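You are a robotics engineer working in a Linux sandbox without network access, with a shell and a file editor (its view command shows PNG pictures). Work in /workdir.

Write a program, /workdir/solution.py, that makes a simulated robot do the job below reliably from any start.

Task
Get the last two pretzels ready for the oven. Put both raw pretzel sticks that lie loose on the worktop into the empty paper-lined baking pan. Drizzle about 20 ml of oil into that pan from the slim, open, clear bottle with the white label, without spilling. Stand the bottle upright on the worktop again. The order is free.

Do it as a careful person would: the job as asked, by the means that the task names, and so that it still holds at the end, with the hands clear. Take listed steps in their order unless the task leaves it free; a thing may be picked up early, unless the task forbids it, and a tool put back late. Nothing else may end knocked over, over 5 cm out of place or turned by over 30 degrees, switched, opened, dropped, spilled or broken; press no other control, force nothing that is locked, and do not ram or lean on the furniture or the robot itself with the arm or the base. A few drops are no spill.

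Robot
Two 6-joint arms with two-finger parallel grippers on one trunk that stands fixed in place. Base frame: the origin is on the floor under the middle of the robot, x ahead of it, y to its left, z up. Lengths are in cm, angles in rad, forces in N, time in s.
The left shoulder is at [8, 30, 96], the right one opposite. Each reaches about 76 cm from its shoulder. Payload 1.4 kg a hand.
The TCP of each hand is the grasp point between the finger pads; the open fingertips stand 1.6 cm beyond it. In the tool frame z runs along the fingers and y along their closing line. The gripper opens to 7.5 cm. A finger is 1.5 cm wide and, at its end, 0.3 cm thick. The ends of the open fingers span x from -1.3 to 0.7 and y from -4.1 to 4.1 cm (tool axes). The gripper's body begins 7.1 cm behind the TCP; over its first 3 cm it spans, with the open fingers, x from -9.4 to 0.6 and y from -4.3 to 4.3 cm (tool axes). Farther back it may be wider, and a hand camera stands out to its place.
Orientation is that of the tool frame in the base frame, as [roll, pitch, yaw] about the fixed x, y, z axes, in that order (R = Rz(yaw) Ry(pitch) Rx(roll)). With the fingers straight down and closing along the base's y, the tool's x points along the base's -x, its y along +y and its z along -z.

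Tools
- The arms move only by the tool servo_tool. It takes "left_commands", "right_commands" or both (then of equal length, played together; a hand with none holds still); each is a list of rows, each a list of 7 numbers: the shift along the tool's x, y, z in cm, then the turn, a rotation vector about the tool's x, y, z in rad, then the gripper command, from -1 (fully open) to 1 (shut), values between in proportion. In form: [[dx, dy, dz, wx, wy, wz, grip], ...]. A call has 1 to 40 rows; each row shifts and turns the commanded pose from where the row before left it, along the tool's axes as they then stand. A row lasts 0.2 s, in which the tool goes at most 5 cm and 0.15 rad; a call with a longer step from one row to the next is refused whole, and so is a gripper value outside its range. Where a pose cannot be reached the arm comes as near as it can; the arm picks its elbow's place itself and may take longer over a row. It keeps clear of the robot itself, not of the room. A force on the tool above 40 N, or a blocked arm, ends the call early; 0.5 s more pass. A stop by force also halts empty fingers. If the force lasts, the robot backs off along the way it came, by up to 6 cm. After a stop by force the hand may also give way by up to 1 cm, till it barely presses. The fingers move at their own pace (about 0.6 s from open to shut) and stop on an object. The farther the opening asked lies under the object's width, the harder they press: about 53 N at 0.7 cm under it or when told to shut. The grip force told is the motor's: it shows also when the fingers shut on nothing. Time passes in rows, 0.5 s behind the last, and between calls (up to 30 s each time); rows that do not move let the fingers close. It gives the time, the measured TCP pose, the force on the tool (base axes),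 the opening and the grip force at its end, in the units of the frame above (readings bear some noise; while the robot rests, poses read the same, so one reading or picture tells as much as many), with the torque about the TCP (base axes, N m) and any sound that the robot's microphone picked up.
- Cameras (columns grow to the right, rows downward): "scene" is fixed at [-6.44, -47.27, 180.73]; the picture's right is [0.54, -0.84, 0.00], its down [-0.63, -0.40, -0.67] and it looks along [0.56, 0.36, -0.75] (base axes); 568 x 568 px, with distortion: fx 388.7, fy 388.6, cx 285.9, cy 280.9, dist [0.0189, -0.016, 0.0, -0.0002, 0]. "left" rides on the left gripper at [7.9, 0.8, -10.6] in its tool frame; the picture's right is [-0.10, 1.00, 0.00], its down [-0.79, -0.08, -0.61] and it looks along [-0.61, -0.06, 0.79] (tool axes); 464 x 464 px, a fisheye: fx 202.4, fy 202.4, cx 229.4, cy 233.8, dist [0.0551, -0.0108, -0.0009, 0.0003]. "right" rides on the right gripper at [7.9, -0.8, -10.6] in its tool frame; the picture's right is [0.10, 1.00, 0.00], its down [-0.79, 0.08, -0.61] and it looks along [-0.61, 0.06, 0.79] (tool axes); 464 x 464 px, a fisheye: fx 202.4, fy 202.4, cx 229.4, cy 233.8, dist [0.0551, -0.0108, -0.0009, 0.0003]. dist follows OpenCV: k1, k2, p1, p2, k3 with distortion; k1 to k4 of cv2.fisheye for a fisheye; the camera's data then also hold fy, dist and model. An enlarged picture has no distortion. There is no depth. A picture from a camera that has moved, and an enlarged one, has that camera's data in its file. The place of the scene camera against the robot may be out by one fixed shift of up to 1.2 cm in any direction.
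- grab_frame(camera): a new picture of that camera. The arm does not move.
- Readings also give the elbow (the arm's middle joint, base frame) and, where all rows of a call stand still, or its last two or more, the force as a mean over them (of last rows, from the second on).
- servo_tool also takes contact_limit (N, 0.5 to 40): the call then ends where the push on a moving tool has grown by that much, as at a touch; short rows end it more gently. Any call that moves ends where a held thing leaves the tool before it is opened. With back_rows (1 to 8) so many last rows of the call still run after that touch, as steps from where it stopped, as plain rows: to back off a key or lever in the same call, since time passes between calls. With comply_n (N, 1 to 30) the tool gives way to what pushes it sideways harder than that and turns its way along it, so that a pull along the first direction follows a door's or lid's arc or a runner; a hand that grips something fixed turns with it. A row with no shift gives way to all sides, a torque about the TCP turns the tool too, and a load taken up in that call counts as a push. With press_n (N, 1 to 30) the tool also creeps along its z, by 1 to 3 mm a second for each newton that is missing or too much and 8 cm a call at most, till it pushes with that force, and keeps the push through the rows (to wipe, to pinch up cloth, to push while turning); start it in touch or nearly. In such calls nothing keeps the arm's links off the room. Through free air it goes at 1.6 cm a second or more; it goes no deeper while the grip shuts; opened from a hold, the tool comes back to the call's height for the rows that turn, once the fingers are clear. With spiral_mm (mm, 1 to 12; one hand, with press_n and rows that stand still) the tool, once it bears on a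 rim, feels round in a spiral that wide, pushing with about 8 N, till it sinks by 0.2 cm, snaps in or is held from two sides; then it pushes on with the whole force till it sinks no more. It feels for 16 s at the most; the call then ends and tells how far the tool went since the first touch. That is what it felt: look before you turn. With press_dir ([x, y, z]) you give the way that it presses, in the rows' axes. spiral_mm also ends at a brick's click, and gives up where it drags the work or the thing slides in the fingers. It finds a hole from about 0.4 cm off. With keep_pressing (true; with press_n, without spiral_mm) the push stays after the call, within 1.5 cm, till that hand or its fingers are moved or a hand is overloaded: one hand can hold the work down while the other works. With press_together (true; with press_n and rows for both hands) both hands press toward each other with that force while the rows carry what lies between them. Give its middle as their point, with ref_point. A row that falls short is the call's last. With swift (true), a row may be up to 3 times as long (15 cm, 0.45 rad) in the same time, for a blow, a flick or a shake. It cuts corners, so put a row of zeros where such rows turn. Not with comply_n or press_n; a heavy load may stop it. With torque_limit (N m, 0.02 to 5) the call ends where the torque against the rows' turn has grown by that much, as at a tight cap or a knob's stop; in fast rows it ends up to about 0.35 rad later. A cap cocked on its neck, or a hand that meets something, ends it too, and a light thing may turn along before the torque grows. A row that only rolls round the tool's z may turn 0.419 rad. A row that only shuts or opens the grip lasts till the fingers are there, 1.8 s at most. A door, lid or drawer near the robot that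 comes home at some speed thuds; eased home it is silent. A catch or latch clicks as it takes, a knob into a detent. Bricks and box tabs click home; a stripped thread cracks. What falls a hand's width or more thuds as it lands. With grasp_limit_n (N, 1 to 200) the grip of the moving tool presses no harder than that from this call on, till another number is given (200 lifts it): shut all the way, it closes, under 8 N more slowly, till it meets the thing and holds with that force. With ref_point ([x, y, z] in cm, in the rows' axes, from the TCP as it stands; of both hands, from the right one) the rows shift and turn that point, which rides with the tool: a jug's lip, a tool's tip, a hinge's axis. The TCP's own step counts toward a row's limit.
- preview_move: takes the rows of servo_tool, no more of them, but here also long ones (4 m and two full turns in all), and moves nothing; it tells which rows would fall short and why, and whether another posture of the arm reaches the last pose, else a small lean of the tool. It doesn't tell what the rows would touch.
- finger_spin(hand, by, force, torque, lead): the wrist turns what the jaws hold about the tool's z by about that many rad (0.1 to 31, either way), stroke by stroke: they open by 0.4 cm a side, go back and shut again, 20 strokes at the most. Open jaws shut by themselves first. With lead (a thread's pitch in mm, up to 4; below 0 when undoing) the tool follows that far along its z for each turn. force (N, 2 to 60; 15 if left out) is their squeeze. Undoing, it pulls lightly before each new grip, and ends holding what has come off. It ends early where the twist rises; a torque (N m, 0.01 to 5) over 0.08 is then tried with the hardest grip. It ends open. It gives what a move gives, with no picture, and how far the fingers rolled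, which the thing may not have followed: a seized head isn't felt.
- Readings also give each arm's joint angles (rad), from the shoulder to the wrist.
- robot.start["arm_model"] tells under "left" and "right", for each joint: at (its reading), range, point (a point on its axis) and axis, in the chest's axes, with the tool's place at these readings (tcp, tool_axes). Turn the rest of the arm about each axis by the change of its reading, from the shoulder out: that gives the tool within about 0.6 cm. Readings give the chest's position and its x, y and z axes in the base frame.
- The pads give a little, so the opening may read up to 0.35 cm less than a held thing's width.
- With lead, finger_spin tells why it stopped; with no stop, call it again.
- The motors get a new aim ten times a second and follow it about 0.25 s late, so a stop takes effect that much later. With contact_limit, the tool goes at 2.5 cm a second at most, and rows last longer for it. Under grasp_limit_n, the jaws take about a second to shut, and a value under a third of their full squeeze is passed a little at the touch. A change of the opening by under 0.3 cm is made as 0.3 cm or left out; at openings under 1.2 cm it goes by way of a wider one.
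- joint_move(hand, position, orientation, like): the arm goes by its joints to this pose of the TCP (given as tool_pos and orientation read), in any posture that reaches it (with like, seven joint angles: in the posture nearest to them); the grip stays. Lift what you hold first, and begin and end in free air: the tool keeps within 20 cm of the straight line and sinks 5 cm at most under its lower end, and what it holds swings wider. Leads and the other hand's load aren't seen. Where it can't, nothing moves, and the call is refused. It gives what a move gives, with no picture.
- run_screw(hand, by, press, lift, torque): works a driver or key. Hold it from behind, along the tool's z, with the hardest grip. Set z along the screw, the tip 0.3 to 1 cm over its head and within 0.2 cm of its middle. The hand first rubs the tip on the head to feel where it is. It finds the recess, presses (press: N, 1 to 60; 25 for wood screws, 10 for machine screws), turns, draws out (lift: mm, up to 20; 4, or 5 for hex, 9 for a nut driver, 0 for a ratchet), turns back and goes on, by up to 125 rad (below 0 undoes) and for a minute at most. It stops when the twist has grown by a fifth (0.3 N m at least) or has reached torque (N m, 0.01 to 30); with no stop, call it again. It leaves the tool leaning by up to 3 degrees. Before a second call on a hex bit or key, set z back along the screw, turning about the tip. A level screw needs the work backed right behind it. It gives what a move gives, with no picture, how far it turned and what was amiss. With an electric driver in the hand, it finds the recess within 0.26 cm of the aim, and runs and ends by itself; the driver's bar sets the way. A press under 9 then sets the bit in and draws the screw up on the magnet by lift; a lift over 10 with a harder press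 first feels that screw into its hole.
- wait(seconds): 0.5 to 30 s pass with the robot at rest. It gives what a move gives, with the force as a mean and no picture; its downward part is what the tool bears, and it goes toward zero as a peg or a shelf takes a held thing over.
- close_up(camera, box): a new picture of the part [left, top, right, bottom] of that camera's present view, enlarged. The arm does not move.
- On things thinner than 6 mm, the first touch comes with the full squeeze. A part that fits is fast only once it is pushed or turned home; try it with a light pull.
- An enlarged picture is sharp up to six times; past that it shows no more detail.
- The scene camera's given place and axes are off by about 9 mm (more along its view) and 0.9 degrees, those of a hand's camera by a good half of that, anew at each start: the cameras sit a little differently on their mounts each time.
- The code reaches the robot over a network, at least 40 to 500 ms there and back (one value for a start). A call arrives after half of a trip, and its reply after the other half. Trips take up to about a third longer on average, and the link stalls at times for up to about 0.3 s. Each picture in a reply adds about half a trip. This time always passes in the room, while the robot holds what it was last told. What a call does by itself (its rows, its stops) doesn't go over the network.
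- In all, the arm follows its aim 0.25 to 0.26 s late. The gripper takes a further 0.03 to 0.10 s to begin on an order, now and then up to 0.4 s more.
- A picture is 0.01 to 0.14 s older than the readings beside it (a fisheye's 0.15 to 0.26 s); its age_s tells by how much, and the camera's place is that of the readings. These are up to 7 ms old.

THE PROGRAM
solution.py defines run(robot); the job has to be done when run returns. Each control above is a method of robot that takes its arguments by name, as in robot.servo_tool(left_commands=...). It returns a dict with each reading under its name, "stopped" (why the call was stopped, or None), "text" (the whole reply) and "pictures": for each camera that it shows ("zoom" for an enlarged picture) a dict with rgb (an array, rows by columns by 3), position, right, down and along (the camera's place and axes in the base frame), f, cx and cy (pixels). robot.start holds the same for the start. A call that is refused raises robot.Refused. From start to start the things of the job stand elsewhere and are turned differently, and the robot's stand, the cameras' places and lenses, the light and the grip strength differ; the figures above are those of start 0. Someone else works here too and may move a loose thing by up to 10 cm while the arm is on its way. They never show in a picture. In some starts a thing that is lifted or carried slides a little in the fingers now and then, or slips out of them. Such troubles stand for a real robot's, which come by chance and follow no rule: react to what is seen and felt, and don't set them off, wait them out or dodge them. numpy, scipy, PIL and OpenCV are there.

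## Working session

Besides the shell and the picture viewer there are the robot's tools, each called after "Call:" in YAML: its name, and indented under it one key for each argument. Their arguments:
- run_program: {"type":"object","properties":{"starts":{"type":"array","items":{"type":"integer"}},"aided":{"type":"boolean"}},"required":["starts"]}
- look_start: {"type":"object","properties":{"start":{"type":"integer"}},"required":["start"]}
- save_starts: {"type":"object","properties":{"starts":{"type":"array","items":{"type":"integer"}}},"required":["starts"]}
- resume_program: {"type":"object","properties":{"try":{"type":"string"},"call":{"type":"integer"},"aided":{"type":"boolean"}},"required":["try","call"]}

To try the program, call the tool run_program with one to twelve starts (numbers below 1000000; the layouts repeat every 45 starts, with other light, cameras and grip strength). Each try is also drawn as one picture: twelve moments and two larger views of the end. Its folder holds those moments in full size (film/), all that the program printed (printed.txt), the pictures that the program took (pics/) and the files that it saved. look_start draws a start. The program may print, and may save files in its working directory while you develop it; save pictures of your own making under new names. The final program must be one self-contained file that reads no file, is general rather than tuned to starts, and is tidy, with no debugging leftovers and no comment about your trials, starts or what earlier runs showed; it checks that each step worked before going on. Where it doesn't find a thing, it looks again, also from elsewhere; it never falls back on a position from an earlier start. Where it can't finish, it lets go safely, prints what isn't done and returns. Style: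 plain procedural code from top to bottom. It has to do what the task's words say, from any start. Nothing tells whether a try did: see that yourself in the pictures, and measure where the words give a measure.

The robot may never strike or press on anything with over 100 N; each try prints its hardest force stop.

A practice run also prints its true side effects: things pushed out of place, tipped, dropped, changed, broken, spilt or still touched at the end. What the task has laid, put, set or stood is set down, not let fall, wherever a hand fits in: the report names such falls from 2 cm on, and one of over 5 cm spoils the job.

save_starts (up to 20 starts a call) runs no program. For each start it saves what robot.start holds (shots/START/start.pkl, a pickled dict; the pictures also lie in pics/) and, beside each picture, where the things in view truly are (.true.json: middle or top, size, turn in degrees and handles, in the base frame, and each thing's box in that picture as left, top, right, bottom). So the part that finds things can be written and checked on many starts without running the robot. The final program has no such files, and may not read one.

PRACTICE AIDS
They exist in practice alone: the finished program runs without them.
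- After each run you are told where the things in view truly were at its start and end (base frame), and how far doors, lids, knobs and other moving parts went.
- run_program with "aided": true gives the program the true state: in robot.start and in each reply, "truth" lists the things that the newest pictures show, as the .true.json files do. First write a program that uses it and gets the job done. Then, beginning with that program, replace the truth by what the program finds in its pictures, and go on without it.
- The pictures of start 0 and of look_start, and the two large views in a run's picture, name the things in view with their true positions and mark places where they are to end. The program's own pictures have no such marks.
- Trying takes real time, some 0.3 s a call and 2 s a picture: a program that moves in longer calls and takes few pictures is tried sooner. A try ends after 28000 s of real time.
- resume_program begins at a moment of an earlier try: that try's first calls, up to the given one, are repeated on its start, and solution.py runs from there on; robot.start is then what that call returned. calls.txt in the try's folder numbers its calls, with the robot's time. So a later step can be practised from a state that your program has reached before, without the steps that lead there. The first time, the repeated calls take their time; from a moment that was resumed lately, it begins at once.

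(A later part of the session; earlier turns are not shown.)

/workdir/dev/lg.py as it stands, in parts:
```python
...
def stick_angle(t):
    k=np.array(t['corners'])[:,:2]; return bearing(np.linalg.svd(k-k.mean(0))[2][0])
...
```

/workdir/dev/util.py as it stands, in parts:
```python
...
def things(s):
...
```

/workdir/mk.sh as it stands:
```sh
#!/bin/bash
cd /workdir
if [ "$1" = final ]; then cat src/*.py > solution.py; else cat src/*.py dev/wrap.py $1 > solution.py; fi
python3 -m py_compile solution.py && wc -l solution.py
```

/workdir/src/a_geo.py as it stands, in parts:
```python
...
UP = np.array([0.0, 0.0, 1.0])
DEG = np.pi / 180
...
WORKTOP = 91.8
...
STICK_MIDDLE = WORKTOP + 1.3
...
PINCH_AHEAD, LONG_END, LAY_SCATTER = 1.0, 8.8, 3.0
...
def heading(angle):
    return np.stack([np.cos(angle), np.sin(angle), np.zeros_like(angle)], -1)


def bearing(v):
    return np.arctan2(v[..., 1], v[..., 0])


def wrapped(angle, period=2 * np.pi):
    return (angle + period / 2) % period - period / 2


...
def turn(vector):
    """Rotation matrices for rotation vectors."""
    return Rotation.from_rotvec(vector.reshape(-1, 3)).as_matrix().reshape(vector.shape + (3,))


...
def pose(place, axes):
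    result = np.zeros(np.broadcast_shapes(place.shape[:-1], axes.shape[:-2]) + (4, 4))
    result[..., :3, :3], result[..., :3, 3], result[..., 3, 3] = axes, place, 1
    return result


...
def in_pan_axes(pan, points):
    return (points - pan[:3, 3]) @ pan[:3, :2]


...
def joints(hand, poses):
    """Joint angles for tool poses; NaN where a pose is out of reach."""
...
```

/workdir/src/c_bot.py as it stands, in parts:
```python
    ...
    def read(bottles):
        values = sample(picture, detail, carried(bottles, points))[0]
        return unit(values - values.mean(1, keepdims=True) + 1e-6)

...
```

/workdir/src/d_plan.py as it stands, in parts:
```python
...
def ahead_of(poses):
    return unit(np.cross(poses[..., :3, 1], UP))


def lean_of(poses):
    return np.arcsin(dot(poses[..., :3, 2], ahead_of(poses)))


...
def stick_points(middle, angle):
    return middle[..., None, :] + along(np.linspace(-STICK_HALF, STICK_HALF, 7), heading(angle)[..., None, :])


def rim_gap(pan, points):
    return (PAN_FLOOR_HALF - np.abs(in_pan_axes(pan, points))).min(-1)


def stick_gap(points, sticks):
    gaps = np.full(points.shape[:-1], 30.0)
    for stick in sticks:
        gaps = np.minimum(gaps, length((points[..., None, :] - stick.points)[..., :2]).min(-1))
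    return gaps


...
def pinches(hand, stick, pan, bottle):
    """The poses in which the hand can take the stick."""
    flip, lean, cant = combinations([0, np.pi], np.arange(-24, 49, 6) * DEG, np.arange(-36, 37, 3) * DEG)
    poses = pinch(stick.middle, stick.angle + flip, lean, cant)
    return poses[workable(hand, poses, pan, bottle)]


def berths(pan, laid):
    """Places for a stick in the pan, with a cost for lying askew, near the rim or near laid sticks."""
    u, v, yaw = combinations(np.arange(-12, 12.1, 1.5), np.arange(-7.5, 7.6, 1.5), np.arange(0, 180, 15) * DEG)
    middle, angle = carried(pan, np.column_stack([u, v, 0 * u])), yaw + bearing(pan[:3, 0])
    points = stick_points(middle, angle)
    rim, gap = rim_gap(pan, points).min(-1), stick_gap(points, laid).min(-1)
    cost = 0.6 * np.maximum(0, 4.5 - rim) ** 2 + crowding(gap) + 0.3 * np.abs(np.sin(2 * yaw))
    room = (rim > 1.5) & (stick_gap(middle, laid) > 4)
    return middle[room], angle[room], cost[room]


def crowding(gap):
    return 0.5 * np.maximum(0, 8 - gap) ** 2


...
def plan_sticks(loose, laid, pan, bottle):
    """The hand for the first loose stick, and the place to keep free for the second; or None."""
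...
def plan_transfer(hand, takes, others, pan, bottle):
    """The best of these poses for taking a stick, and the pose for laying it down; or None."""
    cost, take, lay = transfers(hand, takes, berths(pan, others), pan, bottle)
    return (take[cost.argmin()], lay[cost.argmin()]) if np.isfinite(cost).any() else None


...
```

View /tmp/m.png

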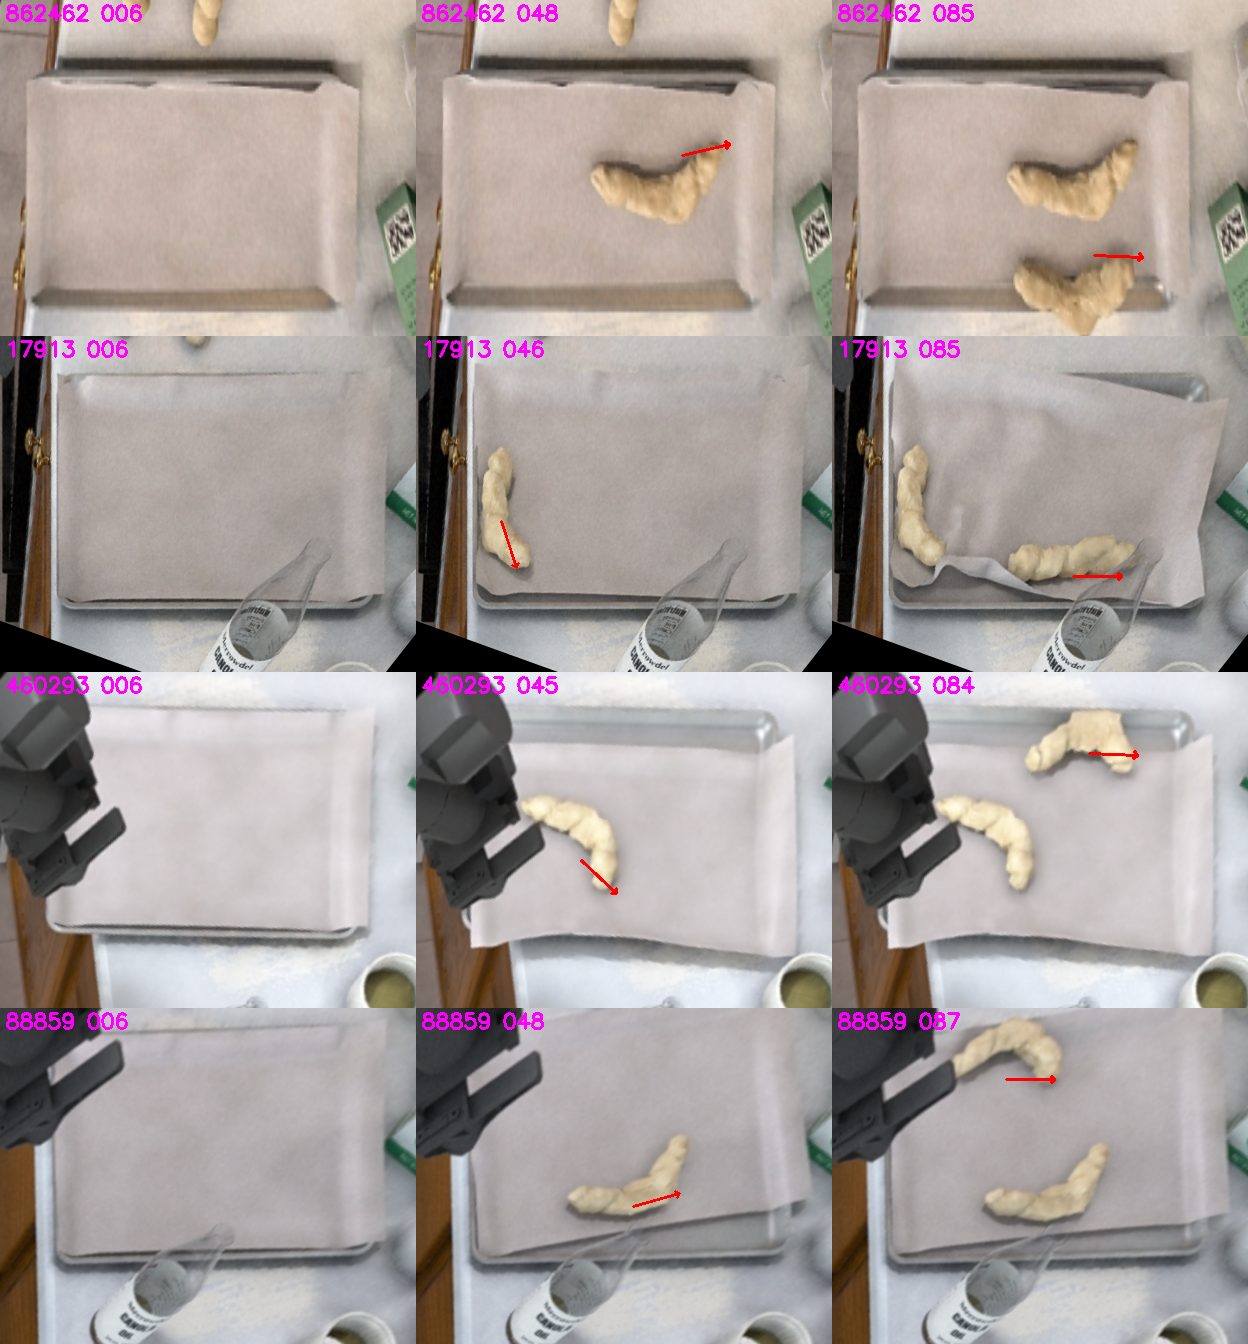

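```bash
cd /workdir/dev; cat > pc.py <<'E'
from lg import *
import importlib
if len(sys.argv)>2: exec(open(sys.argv[2]).read())
def stick(o):
    a=stick_angle(o); m=np.array([*o['centre'][:2],STICK_MIDDLE]); return SimpleNamespace(middle=m,angle=a,points=stick_points(m,np.array(a)))
def blob(lay):
    a=bearing(ahead_of(lay)); m=lay[:3,3]*[1,1,0]+STICK_MIDDLE*UP-PINCH_AHEAD*heading(a)
    c=stick_points(m,np.array(a)); n=heading(a+np.pi/2)
    return SimpleNamespace(points=np.concatenate([c+1.4*n,c-1.4*n]),c=c,m=m,a=a)
seen=set(); S=[]
for L in eval(sys.argv[1]):
    T=things(L)
    if len(T['sticks'])<2 or 'oil bottle' not in T: continue
    pan=T['baking pan']; P=pose(np.array([*pan['centre'][:2],WORKTOP]),turn(UP*wrapped((pan['yaw']+90)*DEG,np.pi)))
    b=np.array([*T['oil bottle']['centre'][:2],WORKTOP]); st=[stick(o) for o in T['sticks']]
    if L%2: st=st[::-1]
    laid=[]; o='L%2d pan(%2.0f,%3.0f)'%(L,*P[:2,3])
    for i in range(2):
        r=plan_sticks(st[i:],laid,P,b)
        if r is None: o+=' NONE'; continue
        hand,kept=r; take,lay=plan_transfer(hand,pinches(hand,st[i],P,b),laid+kept,P,b)
        B=blob(lay); u,v=in_pan_axes(P,B.m); gap=stick_gap(B.c,laid).min()
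        o+=' | %s u%5.1f v%4.1f yaw%4.0f lean%3.0f cant%3.0f el%.2f rim%4.1f/%4.1f gap%4.1f'%(hand[0],u,v,wrapped(B.a-bearing(P[:3,0]))/DEG,lean_of(lay)/DEG,np.arcsin(lay[2,1])/DEG,joints(hand,lay)[2],rim_gap(P,B.m),rim_gap(P,B.c).min(),gap)
        S.append([rim_gap(P,B.m),rim_gap(P,B.c).min(),gap if i else np.nan,abs(np.arcsin(lay[2,1])/DEG),joints(hand,lay)[2],abs(lean_of(lay)-lean_of(take))/DEG])
        laid.append(B)
    print(o,flush=True)
print('rimM rimE gap cant elbow slant'); print(np.nanpercentile(np.array(S),[0,10,50,90,100],axis=0).round(2).tolist())
E
time python3 pc.py 'range(0,45,2)' > /tmp/a.txt & python3 pc.py '[1,3,9,19,29,33,37]' > /tmp/b.txt; wait; cat /tmp/a.txt /tmp/b.txt
```

```text
L 0 pan(58,-25) | r u -4.4 v-0.3 yaw 105 lean 34 cant -3 el1.16 rim11.7/ 4.1 gap30.0 | r u  9.0 v-0.3 yaw  90 lean 34 cant -3 el1.22 rim 8.5/ 3.9 gap10.1
L 2 pan(47, -5) | l u-10.6 v 0.1 yaw-105 lean  4 cant  8 el1.06 rim 6.9/ 4.4 gap30.0 | l u -1.8 v 0.2 yaw-105 lean  6 cant 18 el0.87 rim11.8/ 4.3 gap 7.1
L 4 pan(48, -0) | l u-10.6 v 0.1 yaw -90 lean  6 cant  7 el1.14 rim 6.9/ 4.1 gap30.0 | l u -1.8 v 0.2 yaw -90 lean 10 cant 16 el0.97 rim11.8/ 4.0 gap 7.4
L 6 pan(61,-13) | r u  1.1 v-4.6 yaw  15 lean 39 cant -2 el0.92 rim 7.4/ 5.4 gap30.0 | l u -6.7 v 6.6 yaw -15 lean 40 cant-20 el0.89 rim 5.4/ 3.2 gap 7.5
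L 8 pan(52,-39) | r u-12.1 v 0.0 yaw -90 lean  1 cant  9 el1.78 rim 5.4/ 4.2 gap30.0 | r u  4.1 v-1.5 yaw   0 lean 34 cant -3 el1.25 rim10.5/ 5.6 gap 7.1
L10 pan(56,-13) | r u  2.7 v-4.6 yaw  15 lean 34 cant -1 el1.02 rim 7.4/ 5.4 gap30.0 | l u -6.6 v 6.5 yaw -15 lean 35 cant-19 el1.04 rim 5.5/ 3.4 gap 7.8
L12 pan(56, -8) | l u -7.8 v-1.3 yaw -45 lean 39 cant  2 el0.91 rim 9.7/ 4.2 gap30.0 | l u  3.6 v 8.0 yaw   0 lean 37 cant-25 el0.82 rim 4.0/ 4.0 gap 7.7
L14 pan(58,-27) | r u  2.6 v 2.9 yaw  15 lean 39 cant -2 el1.10 rim 9.1/ 7.1 gap30.0 | r u  4.2 v-7.5 yaw   0 lean 39 cant  1 el1.07 rim 4.5/ 4.5 gap 7.1
L16 pan(51, -3) | l u-12.1 v 0.1 yaw -90 lean 10 cant 10 el1.01 rim 5.4/ 4.1 gap30.0 | l u  4.2 v 3.2 yaw -30 lean 39 cant -1 el0.92 rim 8.8/ 4.9 gap 8.2
L18 pan(61,-23) | r u -3.3 v 2.9 yaw  15 lean 34 cant -3 el1.15 rim 9.1/ 6.6 gap30.0 | r u  2.7 v-7.5 yaw   0 lean 39 cant -0 el0.91 rim 4.5/ 4.5 gap 8.3
L20 pan(48, -7) | l u-12.1 v 0.2 yaw -90 lean 16 cant 10 el1.00 rim 5.4/ 4.0 gap30.0 | l u  4.2 v 1.7 yaw -45 lean 39 cant  2 el0.92 rim10.3/ 4.7 gap 9.5
L22 pan(47, -7) | l u-10.6 v 0.2 yaw -75 lean 18 cant  7 el0.94 rim 6.9/ 4.3 gap30.0 | l u  4.2 v 1.8 yaw -45 lean 39 cant  3 el0.97 rim10.2/ 4.7 gap 9.5
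L24 pan(53,-16) | r u  4.2 v 1.4 yaw  15 lean 34 cant -3 el1.08 rim10.6/ 5.8 gap30.0 | l u-12.3 v 0.5 yaw -75 lean 38 cant 12 el0.86 rim 5.2/ 3.2 gap 8.3
L26 pan(56,-18) | r u  4.2 v-0.1 yaw  15 lean 34 cant -2 el0.89 rim11.9/ 5.8 gap30.0 | l u-12.6 v 0.7 yaw -75 lean 40 cant 21 el0.92 rim 4.9/ 2.9 gap 8.3
L28 pan(45, -1) | l u -9.1 v 0.1 yaw -90 lean  6 cant  6 el1.12 rim 8.4/ 4.1 gap30.0 | l u -0.2 v 0.2 yaw -90 lean 11 cant 15 el0.97 rim11.8/ 4.0 gap 7.4
L30 pan(56,-25) | r u  4.1 v-7.5 yaw   0 lean 39 cant -2 el1.25 rim 4.5/ 4.5 gap30.0 | r u -0.3 v 4.4 yaw  15 lean 34 cant -3 el1.34 rim 7.6/ 5.5 gap 9.3
L32 pan(52,-17) | r u  4.2 v-7.5 yaw   0 lean 34 cant -1 el1.25 rim 4.5/ 4.5 gap30.0 | l u-12.3 v 0.7 yaw -90 lean 35 cant 19 el0.86 rim 5.2/ 3.5 gap 8.8
L34 pan(54,-10) | l u -9.3 v 0.3 yaw -60 lean 33 cant  9 el0.91 rim 8.2/ 4.3 gap30.0 | l u -0.7 v 2.1 yaw -60 lean 41 cant 18 el0.88 rim 9.9/ 3.2 gap 7.0
L36 pan(51,-14) | l u -9.3 v 0.4 yaw -60 lean 39 cant  6 el1.05 rim 8.2/ 4.3 gap30.0 | l u -0.6 v 2.0 yaw -60 lean 42 cant 14 el0.83 rim10.0/ 3.2 gap 7.0
L38 pan(47, -2) | l u-12.1 v 0.1 yaw -90 lean 12 cant  8 el1.13 rim 5.4/ 4.1 gap30.0 | l u -3.2 v 0.2 yaw -90 lean 14 cant 13 el0.88 rim11.8/ 4.0 gap 7.5
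L40 pan(48, -1) | l u-10.6 v 0.1 yaw -90 lean  6 cant  6 el1.08 rim 6.9/ 4.1 gap30.0 | l u -1.7 v 0.2 yaw -90 lean 11 cant 15 el0.92 rim11.8/ 4.0 gap 7.4
L42 pan(58,-34) | r u  2.6 v-1.4 yaw   0 lean 33 cant -7 el0.95 rim10.6/ 7.1 gap30.0 | r u -1.8 v 7.5 yaw   0 lean 34 cant -1 el1.37 rim 4.5/ 4.5 gap 7.6
L44 pan(51, -3) | l u-12.1 v 0.1 yaw -90 lean 10 cant 10 el1.01 rim 5.4/ 4.1 gap30.0 | l u  4.2 v 3.2 yaw -30 lean 39 cant -1 el0.92 rim 8.8/ 4.9 gap 8.2
rimM rimE gap cant elbow slant
[[3.99, 2.89, 6.95, 0.4, 0.82, 0.04], [4.51, 3.3, 7.1, 1.17, 0.88, 0.29], [7.87, 4.25, 7.75, 6.65, 0.98, 2.08], [11.8, 5.67, 9.44, 18.61, 1.25, 3.0], [11.93, 7.14, 10.06, 25.25, 1.78, 4.49]]
L 1 pan(47, -3) | l u -3.2 v 0.2 yaw -90 lean 13 cant 14 el0.92 rim11.8/ 4.0 gap30.0 | l u-12.1 v 0.1 yaw -90 lean 11 cant  9 el1.20 rim 5.4/ 4.1 gap 7.5
L 3 pan(56,-18) | l u-11.1 v 0.7 yaw -75 lean 39 cant 22 el0.81 rim 6.4/ 3.7 gap30.0 | r u  5.7 v 2.9 yaw  15 lean 39 cant -0 el0.91 rim 9.1/ 4.3 gap 7.6
L 9 pan(54, -7) | l u -0.3 v 4.7 yaw -30 lean 39 cant  1 el0.87 rim 7.3/ 3.4 gap30.0 | l u -6.4 v-2.7 yaw -30 lean 39 cant -6 el0.98 rim 9.3/ 4.4 gap 8.1
L19 pan(59, 30) | l u -3.2 v 0.2 yaw -90 lean 11 cant 16 el0.94 rim11.8/ 4.0 gap30.0 | l u-12.1 v 0.1 yaw -90 lean  6 cant  7 el1.10 rim 5.4/ 4.1 gap 7.4
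L29 pan(61,-13) | l u -6.7 v 6.6 yaw -15 lean 40 cant-20 el0.89 rim 5.4/ 3.2 gap30.0 | r u  1.1 v-4.6 yaw  15 lean 39 cant -2 el0.92 rim 7.4/ 5.4 gap 7.8
L33 pan(51,-10) | l u -1.8 v 3.2 yaw -30 lean 39 cant -2 el0.97 rim 8.8/ 4.9 gap30.0 | l u -6.4 v-4.1 yaw -30 lean 38 cant -9 el0.90 rim 7.9/ 4.0 gap 7.3
L37 pan(54,-16) | l u-10.9 v 0.7 yaw -75 lean 42 cant 16 el0.99 rim 6.6/ 3.8 gap30.0 | r u  5.7 v 4.4 yaw  15 lean 39 cant -1 el1.05 rim 7.6/ 4.3 gap 7.8
rimM rimE gap cant elbow slant
[[5.39, 3.23, 7.26, 0.0, 0.81, 0.16], [5.44, 3.52, 7.36, 1.13, 0.88, 0.6], [7.5, 4.04, 7.61, 7.64, 0.93, 2.36], [11.05, 4.74, 7.94, 18.78, 1.09, 3.01], [11.82, 5.4, 8.08, 21.79, 1.2, 3.04]]
real	1m49.664s
user	1m43.989s
sys	0m5.418s
```

```bash
cd /workdir; python3 - <<'E'
p='src/d_plan.py'; s=open(p).read()
s=s.replace('''    """Places for a stick in the pan, with a cost for lying askew, near the rim or near laid sticks."""
''','''    """Places for a stick in the pan, with a cost for lying askew, near the rim or near laid sticks.

    A limp stick bows to one side as it lands, so its middle needs more room than its ends.
    """
''')
s=s.replace('''    cost = 0.6 * np.maximum(0, 4.5 - rim) ** 2 + crowding(gap) + 0.3 * np.abs(np.sin(2 * yaw))
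''','''    cost = 0.6 * np.maximum(0, 4.5 - rim) ** 2 + 0.6 * np.maximum(0, 8.5 - rim_gap(pan, middle)) ** 2
    cost += crowding(gap) + 0.3 * np.abs(np.sin(2 * yaw))
''')
s=s.replace("return 0.5 * np.maximum(0, 8 - gap) ** 2","return 0.5 * np.maximum(0, 6.5 - gap) ** 2")
open(p,'w').write(s)
E
cd dev; python3 pc.py 'range(0,30,2)' > /tmp/a.txt & python3 pc.py '[30,32,34,36,38,40,42,44,1,3,9,19,29,33,37]' > /tmp/b.txt; wait; cat /tmp/a.txt /tmp/b.txt
```

```text
L 0 pan(58,-25) | r u  1.5 v-0.3 yaw  90 lean 34 cant  3 el1.22 rim11.7/ 3.9 gap30.0 | r u  9.0 v-0.3 yaw  90 lean 34 cant -3 el1.22 rim 8.5/ 3.9 gap 6.1
L 2 pan(47, -5) | l u -7.6 v 0.1 yaw -90 lean  9 cant 11 el0.96 rim 9.9/ 4.1 gap30.0 | l u  5.4 v 1.8 yaw -45 lean 37 cant 12 el0.95 rim10.2/ 4.7 gap 6.2
L 4 pan(48, -0) | l u -7.6 v 0.1 yaw-105 lean  3 cant  8 el1.07 rim 9.9/ 4.4 gap30.0 | l u  1.2 v 0.2 yaw-105 lean  5 cant 18 el0.85 rim11.8/ 4.3 gap 7.1
L 6 pan(61,-13) | r u  3.5 v 1.2 yaw  45 lean 38 cant-24 el0.82 rim10.8/ 5.3 gap30.0 | l u-11.3 v 0.7 yaw -75 lean 37 cant 26 el0.90 rim 6.2/ 3.7 gap 7.0
L 8 pan(52,-39) | r u -0.2 v 0.0 yaw  75 lean  3 cant-14 el1.20 rim12.0/ 4.5 gap30.0 | r u -9.2 v 0.0 yaw-105 lean -3 cant 14 el1.82 rim 8.3/ 4.5 gap 7.3
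L10 pan(56,-13) | r u  4.0 v 2.8 yaw  30 lean 38 cant -8 el0.92 rim 9.2/ 5.3 gap30.0 | l u -9.6 v 0.6 yaw -75 lean 34 cant 21 el0.87 rim 7.9/ 3.9 gap 5.8
L12 pan(56, -8) | l u -7.8 v-1.3 yaw -45 lean 39 cant  2 el0.91 rim 9.7/ 4.2 gap30.0 | l u  2.0 v 2.2 yaw -60 lean 43 cant 26 el0.86 rim 9.8/ 3.1 gap 6.8
L14 pan(58,-27) | r u  2.6 v 2.9 yaw  15 lean 39 cant -2 el1.10 rim 9.1/ 7.1 gap30.0 | r u  4.0 v-4.5 yaw  15 lean 38 cant -9 el1.08 rim 7.5/ 5.4 gap 6.2
L16 pan(51, -3) | l u -9.2 v 0.2 yaw -90 lean 13 cant 14 el1.04 rim 8.3/ 4.0 gap30.0 | l u  4.0 v 1.8 yaw -45 lean 38 cant 10 el0.86 rim10.2/ 4.7 gap 6.4
L18 pan(61,-23) | r u -3.3 v 2.9 yaw  15 lean 34 cant -3 el1.15 rim 9.1/ 6.6 gap30.0 | r u  2.5 v-3.0 yaw  15 lean 38 cant -9 el0.92 rim 9.0/ 6.9 gap 6.0
L20 pan(48, -7) | l u -9.2 v 0.3 yaw -75 lean 22 cant  9 el1.02 rim 8.3/ 4.2 gap30.0 | l u  4.2 v 1.7 yaw -45 lean 39 cant  2 el0.92 rim10.3/ 4.7 gap 8.1
L22 pan(47, -7) | l u -9.2 v 0.2 yaw -90 lean 15 cant 12 el0.93 rim 8.3/ 4.0 gap30.0 | l u  4.2 v 1.8 yaw -45 lean 39 cant  3 el0.97 rim10.2/ 4.7 gap 6.5
L24 pan(53,-16) | r u  4.2 v 2.9 yaw  15 lean 34 cant -2 el1.05 rim 9.1/ 5.8 gap30.0 | l u -9.4 v 0.7 yaw -75 lean 42 cant 16 el0.97 rim 8.1/ 3.8 gap 5.9
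L26 pan(56,-18) | r u  4.2 v 2.9 yaw  15 lean 39 cant  0 el1.05 rim 9.1/ 5.8 gap30.0 | l u -9.8 v 0.9 yaw -75 lean 43 cant 26 el0.99 rim 7.7/ 3.5 gap 6.2
L28 pan(45, -1) | l u -9.1 v 0.1 yaw -90 lean  6 cant  6 el1.12 rim 8.4/ 4.1 gap30.0 | l u -0.2 v 0.2 yaw -90 lean 11 cant 15 el0.97 rim11.8/ 4.0 gap 7.4
rimM rimE gap cant elbow slant
[[6.23, 3.05, 5.82, 0.31, 0.82, 0.29], [7.9, 3.77, 5.95, 1.86, 0.86, 0.59], [9.08, 4.35, 6.35, 9.4, 0.97, 2.1], [11.67, 5.87, 7.38, 24.41, 1.2, 3.12], [11.99, 7.06, 8.06, 26.43, 1.82, 3.81]]
L30 pan(56,-25) | r u -4.9 v 2.9 yaw  15 lean 39 cant -4 el1.74 rim 9.1/ 5.1 gap30.0 | r u  4.0 v-3.0 yaw  15 lean 33 cant -8 el1.08 rim 9.0/ 5.9 gap 6.7
L32 pan(52,-17) | r u  4.1 v 2.9 yaw  15 lean 34 cant -4 el1.20 rim 9.1/ 5.8 gap30.0 | l u -9.5 v 0.9 yaw -90 lean 38 cant 25 el1.00 rim 8.0/ 3.3 gap 5.9
L34 pan(54,-10) | l u -9.3 v 0.3 yaw -60 lean 33 cant  9 el0.91 rim 8.2/ 4.3 gap30.0 | l u -0.7 v 2.1 yaw -60 lean 41 cant 18 el0.88 rim 9.9/ 3.2 gap 7.0
L36 pan(51,-14) | l u -9.3 v 0.4 yaw -60 lean 39 cant  6 el1.05 rim 8.2/ 4.3 gap30.0 | l u -0.6 v 2.0 yaw -60 lean 42 cant 14 el0.83 rim10.0/ 3.2 gap 7.0
L38 pan(47, -2) | l u -9.1 v 0.1 yaw -90 lean 11 cant  9 el1.00 rim 8.4/ 4.1 gap30.0 | l u  4.2 v 1.7 yaw -45 lean 34 cant  3 el1.02 rim10.3/ 4.8 gap 6.5
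L40 pan(48, -1) | l u -9.1 v 0.1 yaw-105 lean  4 cant  8 el1.09 rim 8.4/ 4.4 gap30.0 | l u -0.3 v 0.2 yaw-105 lean  7 cant 18 el0.93 rim11.8/ 4.3 gap 7.1
L42 pan(58,-34) | r u -4.9 v-2.9 yaw   0 lean 28 cant -8 el1.32 rim 9.1/ 4.8 gap30.0 | r u  1.1 v 4.5 yaw   0 lean 34 cant -3 el1.15 rim 7.5/ 7.5 gap 6.1
L44 pan(51, -3) | l u -9.2 v 0.2 yaw -90 lean 13 cant 14 el1.04 rim 8.3/ 4.0 gap30.0 | l u  4.0 v 1.8 yaw -45 lean 38 cant 10 el0.86 rim10.2/ 4.7 gap 6.4
L 1 pan(47, -3) | l u -3.2 v 0.2 yaw -90 lean 13 cant 14 el0.92 rim11.8/ 4.0 gap30.0 | l u  4.0 v 0.4 yaw -90 lean 17 cant 24 el0.89 rim11.6/ 3.8 gap 5.8
L 3 pan(56,-18) | l u -9.8 v 0.9 yaw -75 lean 43 cant 26 el0.99 rim 7.7/ 3.5 gap30.0 | r u  5.7 v 2.9 yaw  15 lean 39 cant -0 el0.91 rim 9.1/ 4.3 gap 6.3
L 9 pan(54, -7) | l u -2.0 v 1.8 yaw -45 lean 38 cant 10 el0.88 rim10.2/ 4.7 gap30.0 | l u -7.8 v-2.7 yaw -45 lean 39 cant  5 el1.09 rim 9.3/ 3.8 gap 6.0
L19 pan(59, 30) | l u  4.2 v 3.1 yaw -30 lean 34 cant  1 el0.96 rim 8.9/ 5.0 gap30.0 | l u -9.1 v 0.1 yaw -75 lean 12 cant  8 el1.04 rim 8.4/ 4.4 gap 7.3
L29 pan(61,-13) | l u-10.0 v 0.9 yaw -75 lean 40 cant 31 el1.05 rim 7.5/ 3.5 gap30.0 | r u  3.5 v 1.2 yaw  45 lean 38 cant-24 el0.82 rim10.8/ 5.3 gap 5.0
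L33 pan(51,-10) | l u -1.8 v 3.2 yaw -30 lean 39 cant -2 el0.97 rim 8.8/ 4.9 gap30.0 | l u -6.4 v-2.7 yaw -30 lean 38 cant -8 el1.00 rim 9.3/ 4.3 gap 6.1
L37 pan(54,-16) | l u -9.5 v 0.7 yaw -75 lean 41 cant 17 el0.91 rim 8.0/ 3.8 gap30.0 | r u  5.6 v 2.9 yaw  15 lean 39 cant -2 el1.08 rim 9.1/ 4.3 gap 6.0
rimM rimE gap cant elbow slant
[[7.47, 3.18, 5.01, 0.0, 0.82, 0.04], [7.98, 3.51, 5.85, 2.27, 0.88, 0.7], [9.07, 4.32, 6.3, 8.51, 1.0, 2.06], [10.89, 5.34, 7.06, 24.23, 1.15, 3.05], [11.82, 7.47, 7.29, 31.32, 1.74, 4.26]]
```

```bash
cd /workdir; cat dev/sticksonly.py; ./mk.sh dev/sticksonly.py; cat dev/mv.py | head -40
```

```text
def pour_oil(job): job.poured, job.bottle_seen = 20, True
1671 solution.py
from lg import *
for run in sorted(d.split('/')[-2] for d in glob.glob('/workdir/runs/%s/log.pkl'%sys.argv[1])):
    L=log(run); last={}; first={}; out=[]
    for e in L:
        if e['f'] not in('order','start'): continue
        r=e['r']
        for t in r.get('truth',[]):
            n=t['name']
            if n not in('parchment sheet','baking pan'): continue
            c=np.array(t['centre'])
            first.setdefault(n,c)
            if n in last and length(c-last[n])>0.7:
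                hand='left' if 'left_commands' in e['k'] else 'right'; T=tool_of(e,hand)
                out.append('%d %s %s %s%s'%(e['n'],n[:5],[b for b in e['by'] if b not in('follow','persist')][-2:],c-last[n],' z%.0f'%(T[2,3]-WORKTOP)))
            if n not in last or length(c-last[n])>0.7: last[n]=c
    print(run,{n[:5]:np.round(last[n]-first[n],1).tolist() for n in last}); 
    if len(sys.argv)>2: print('   '+'\n   '.join(out))
```

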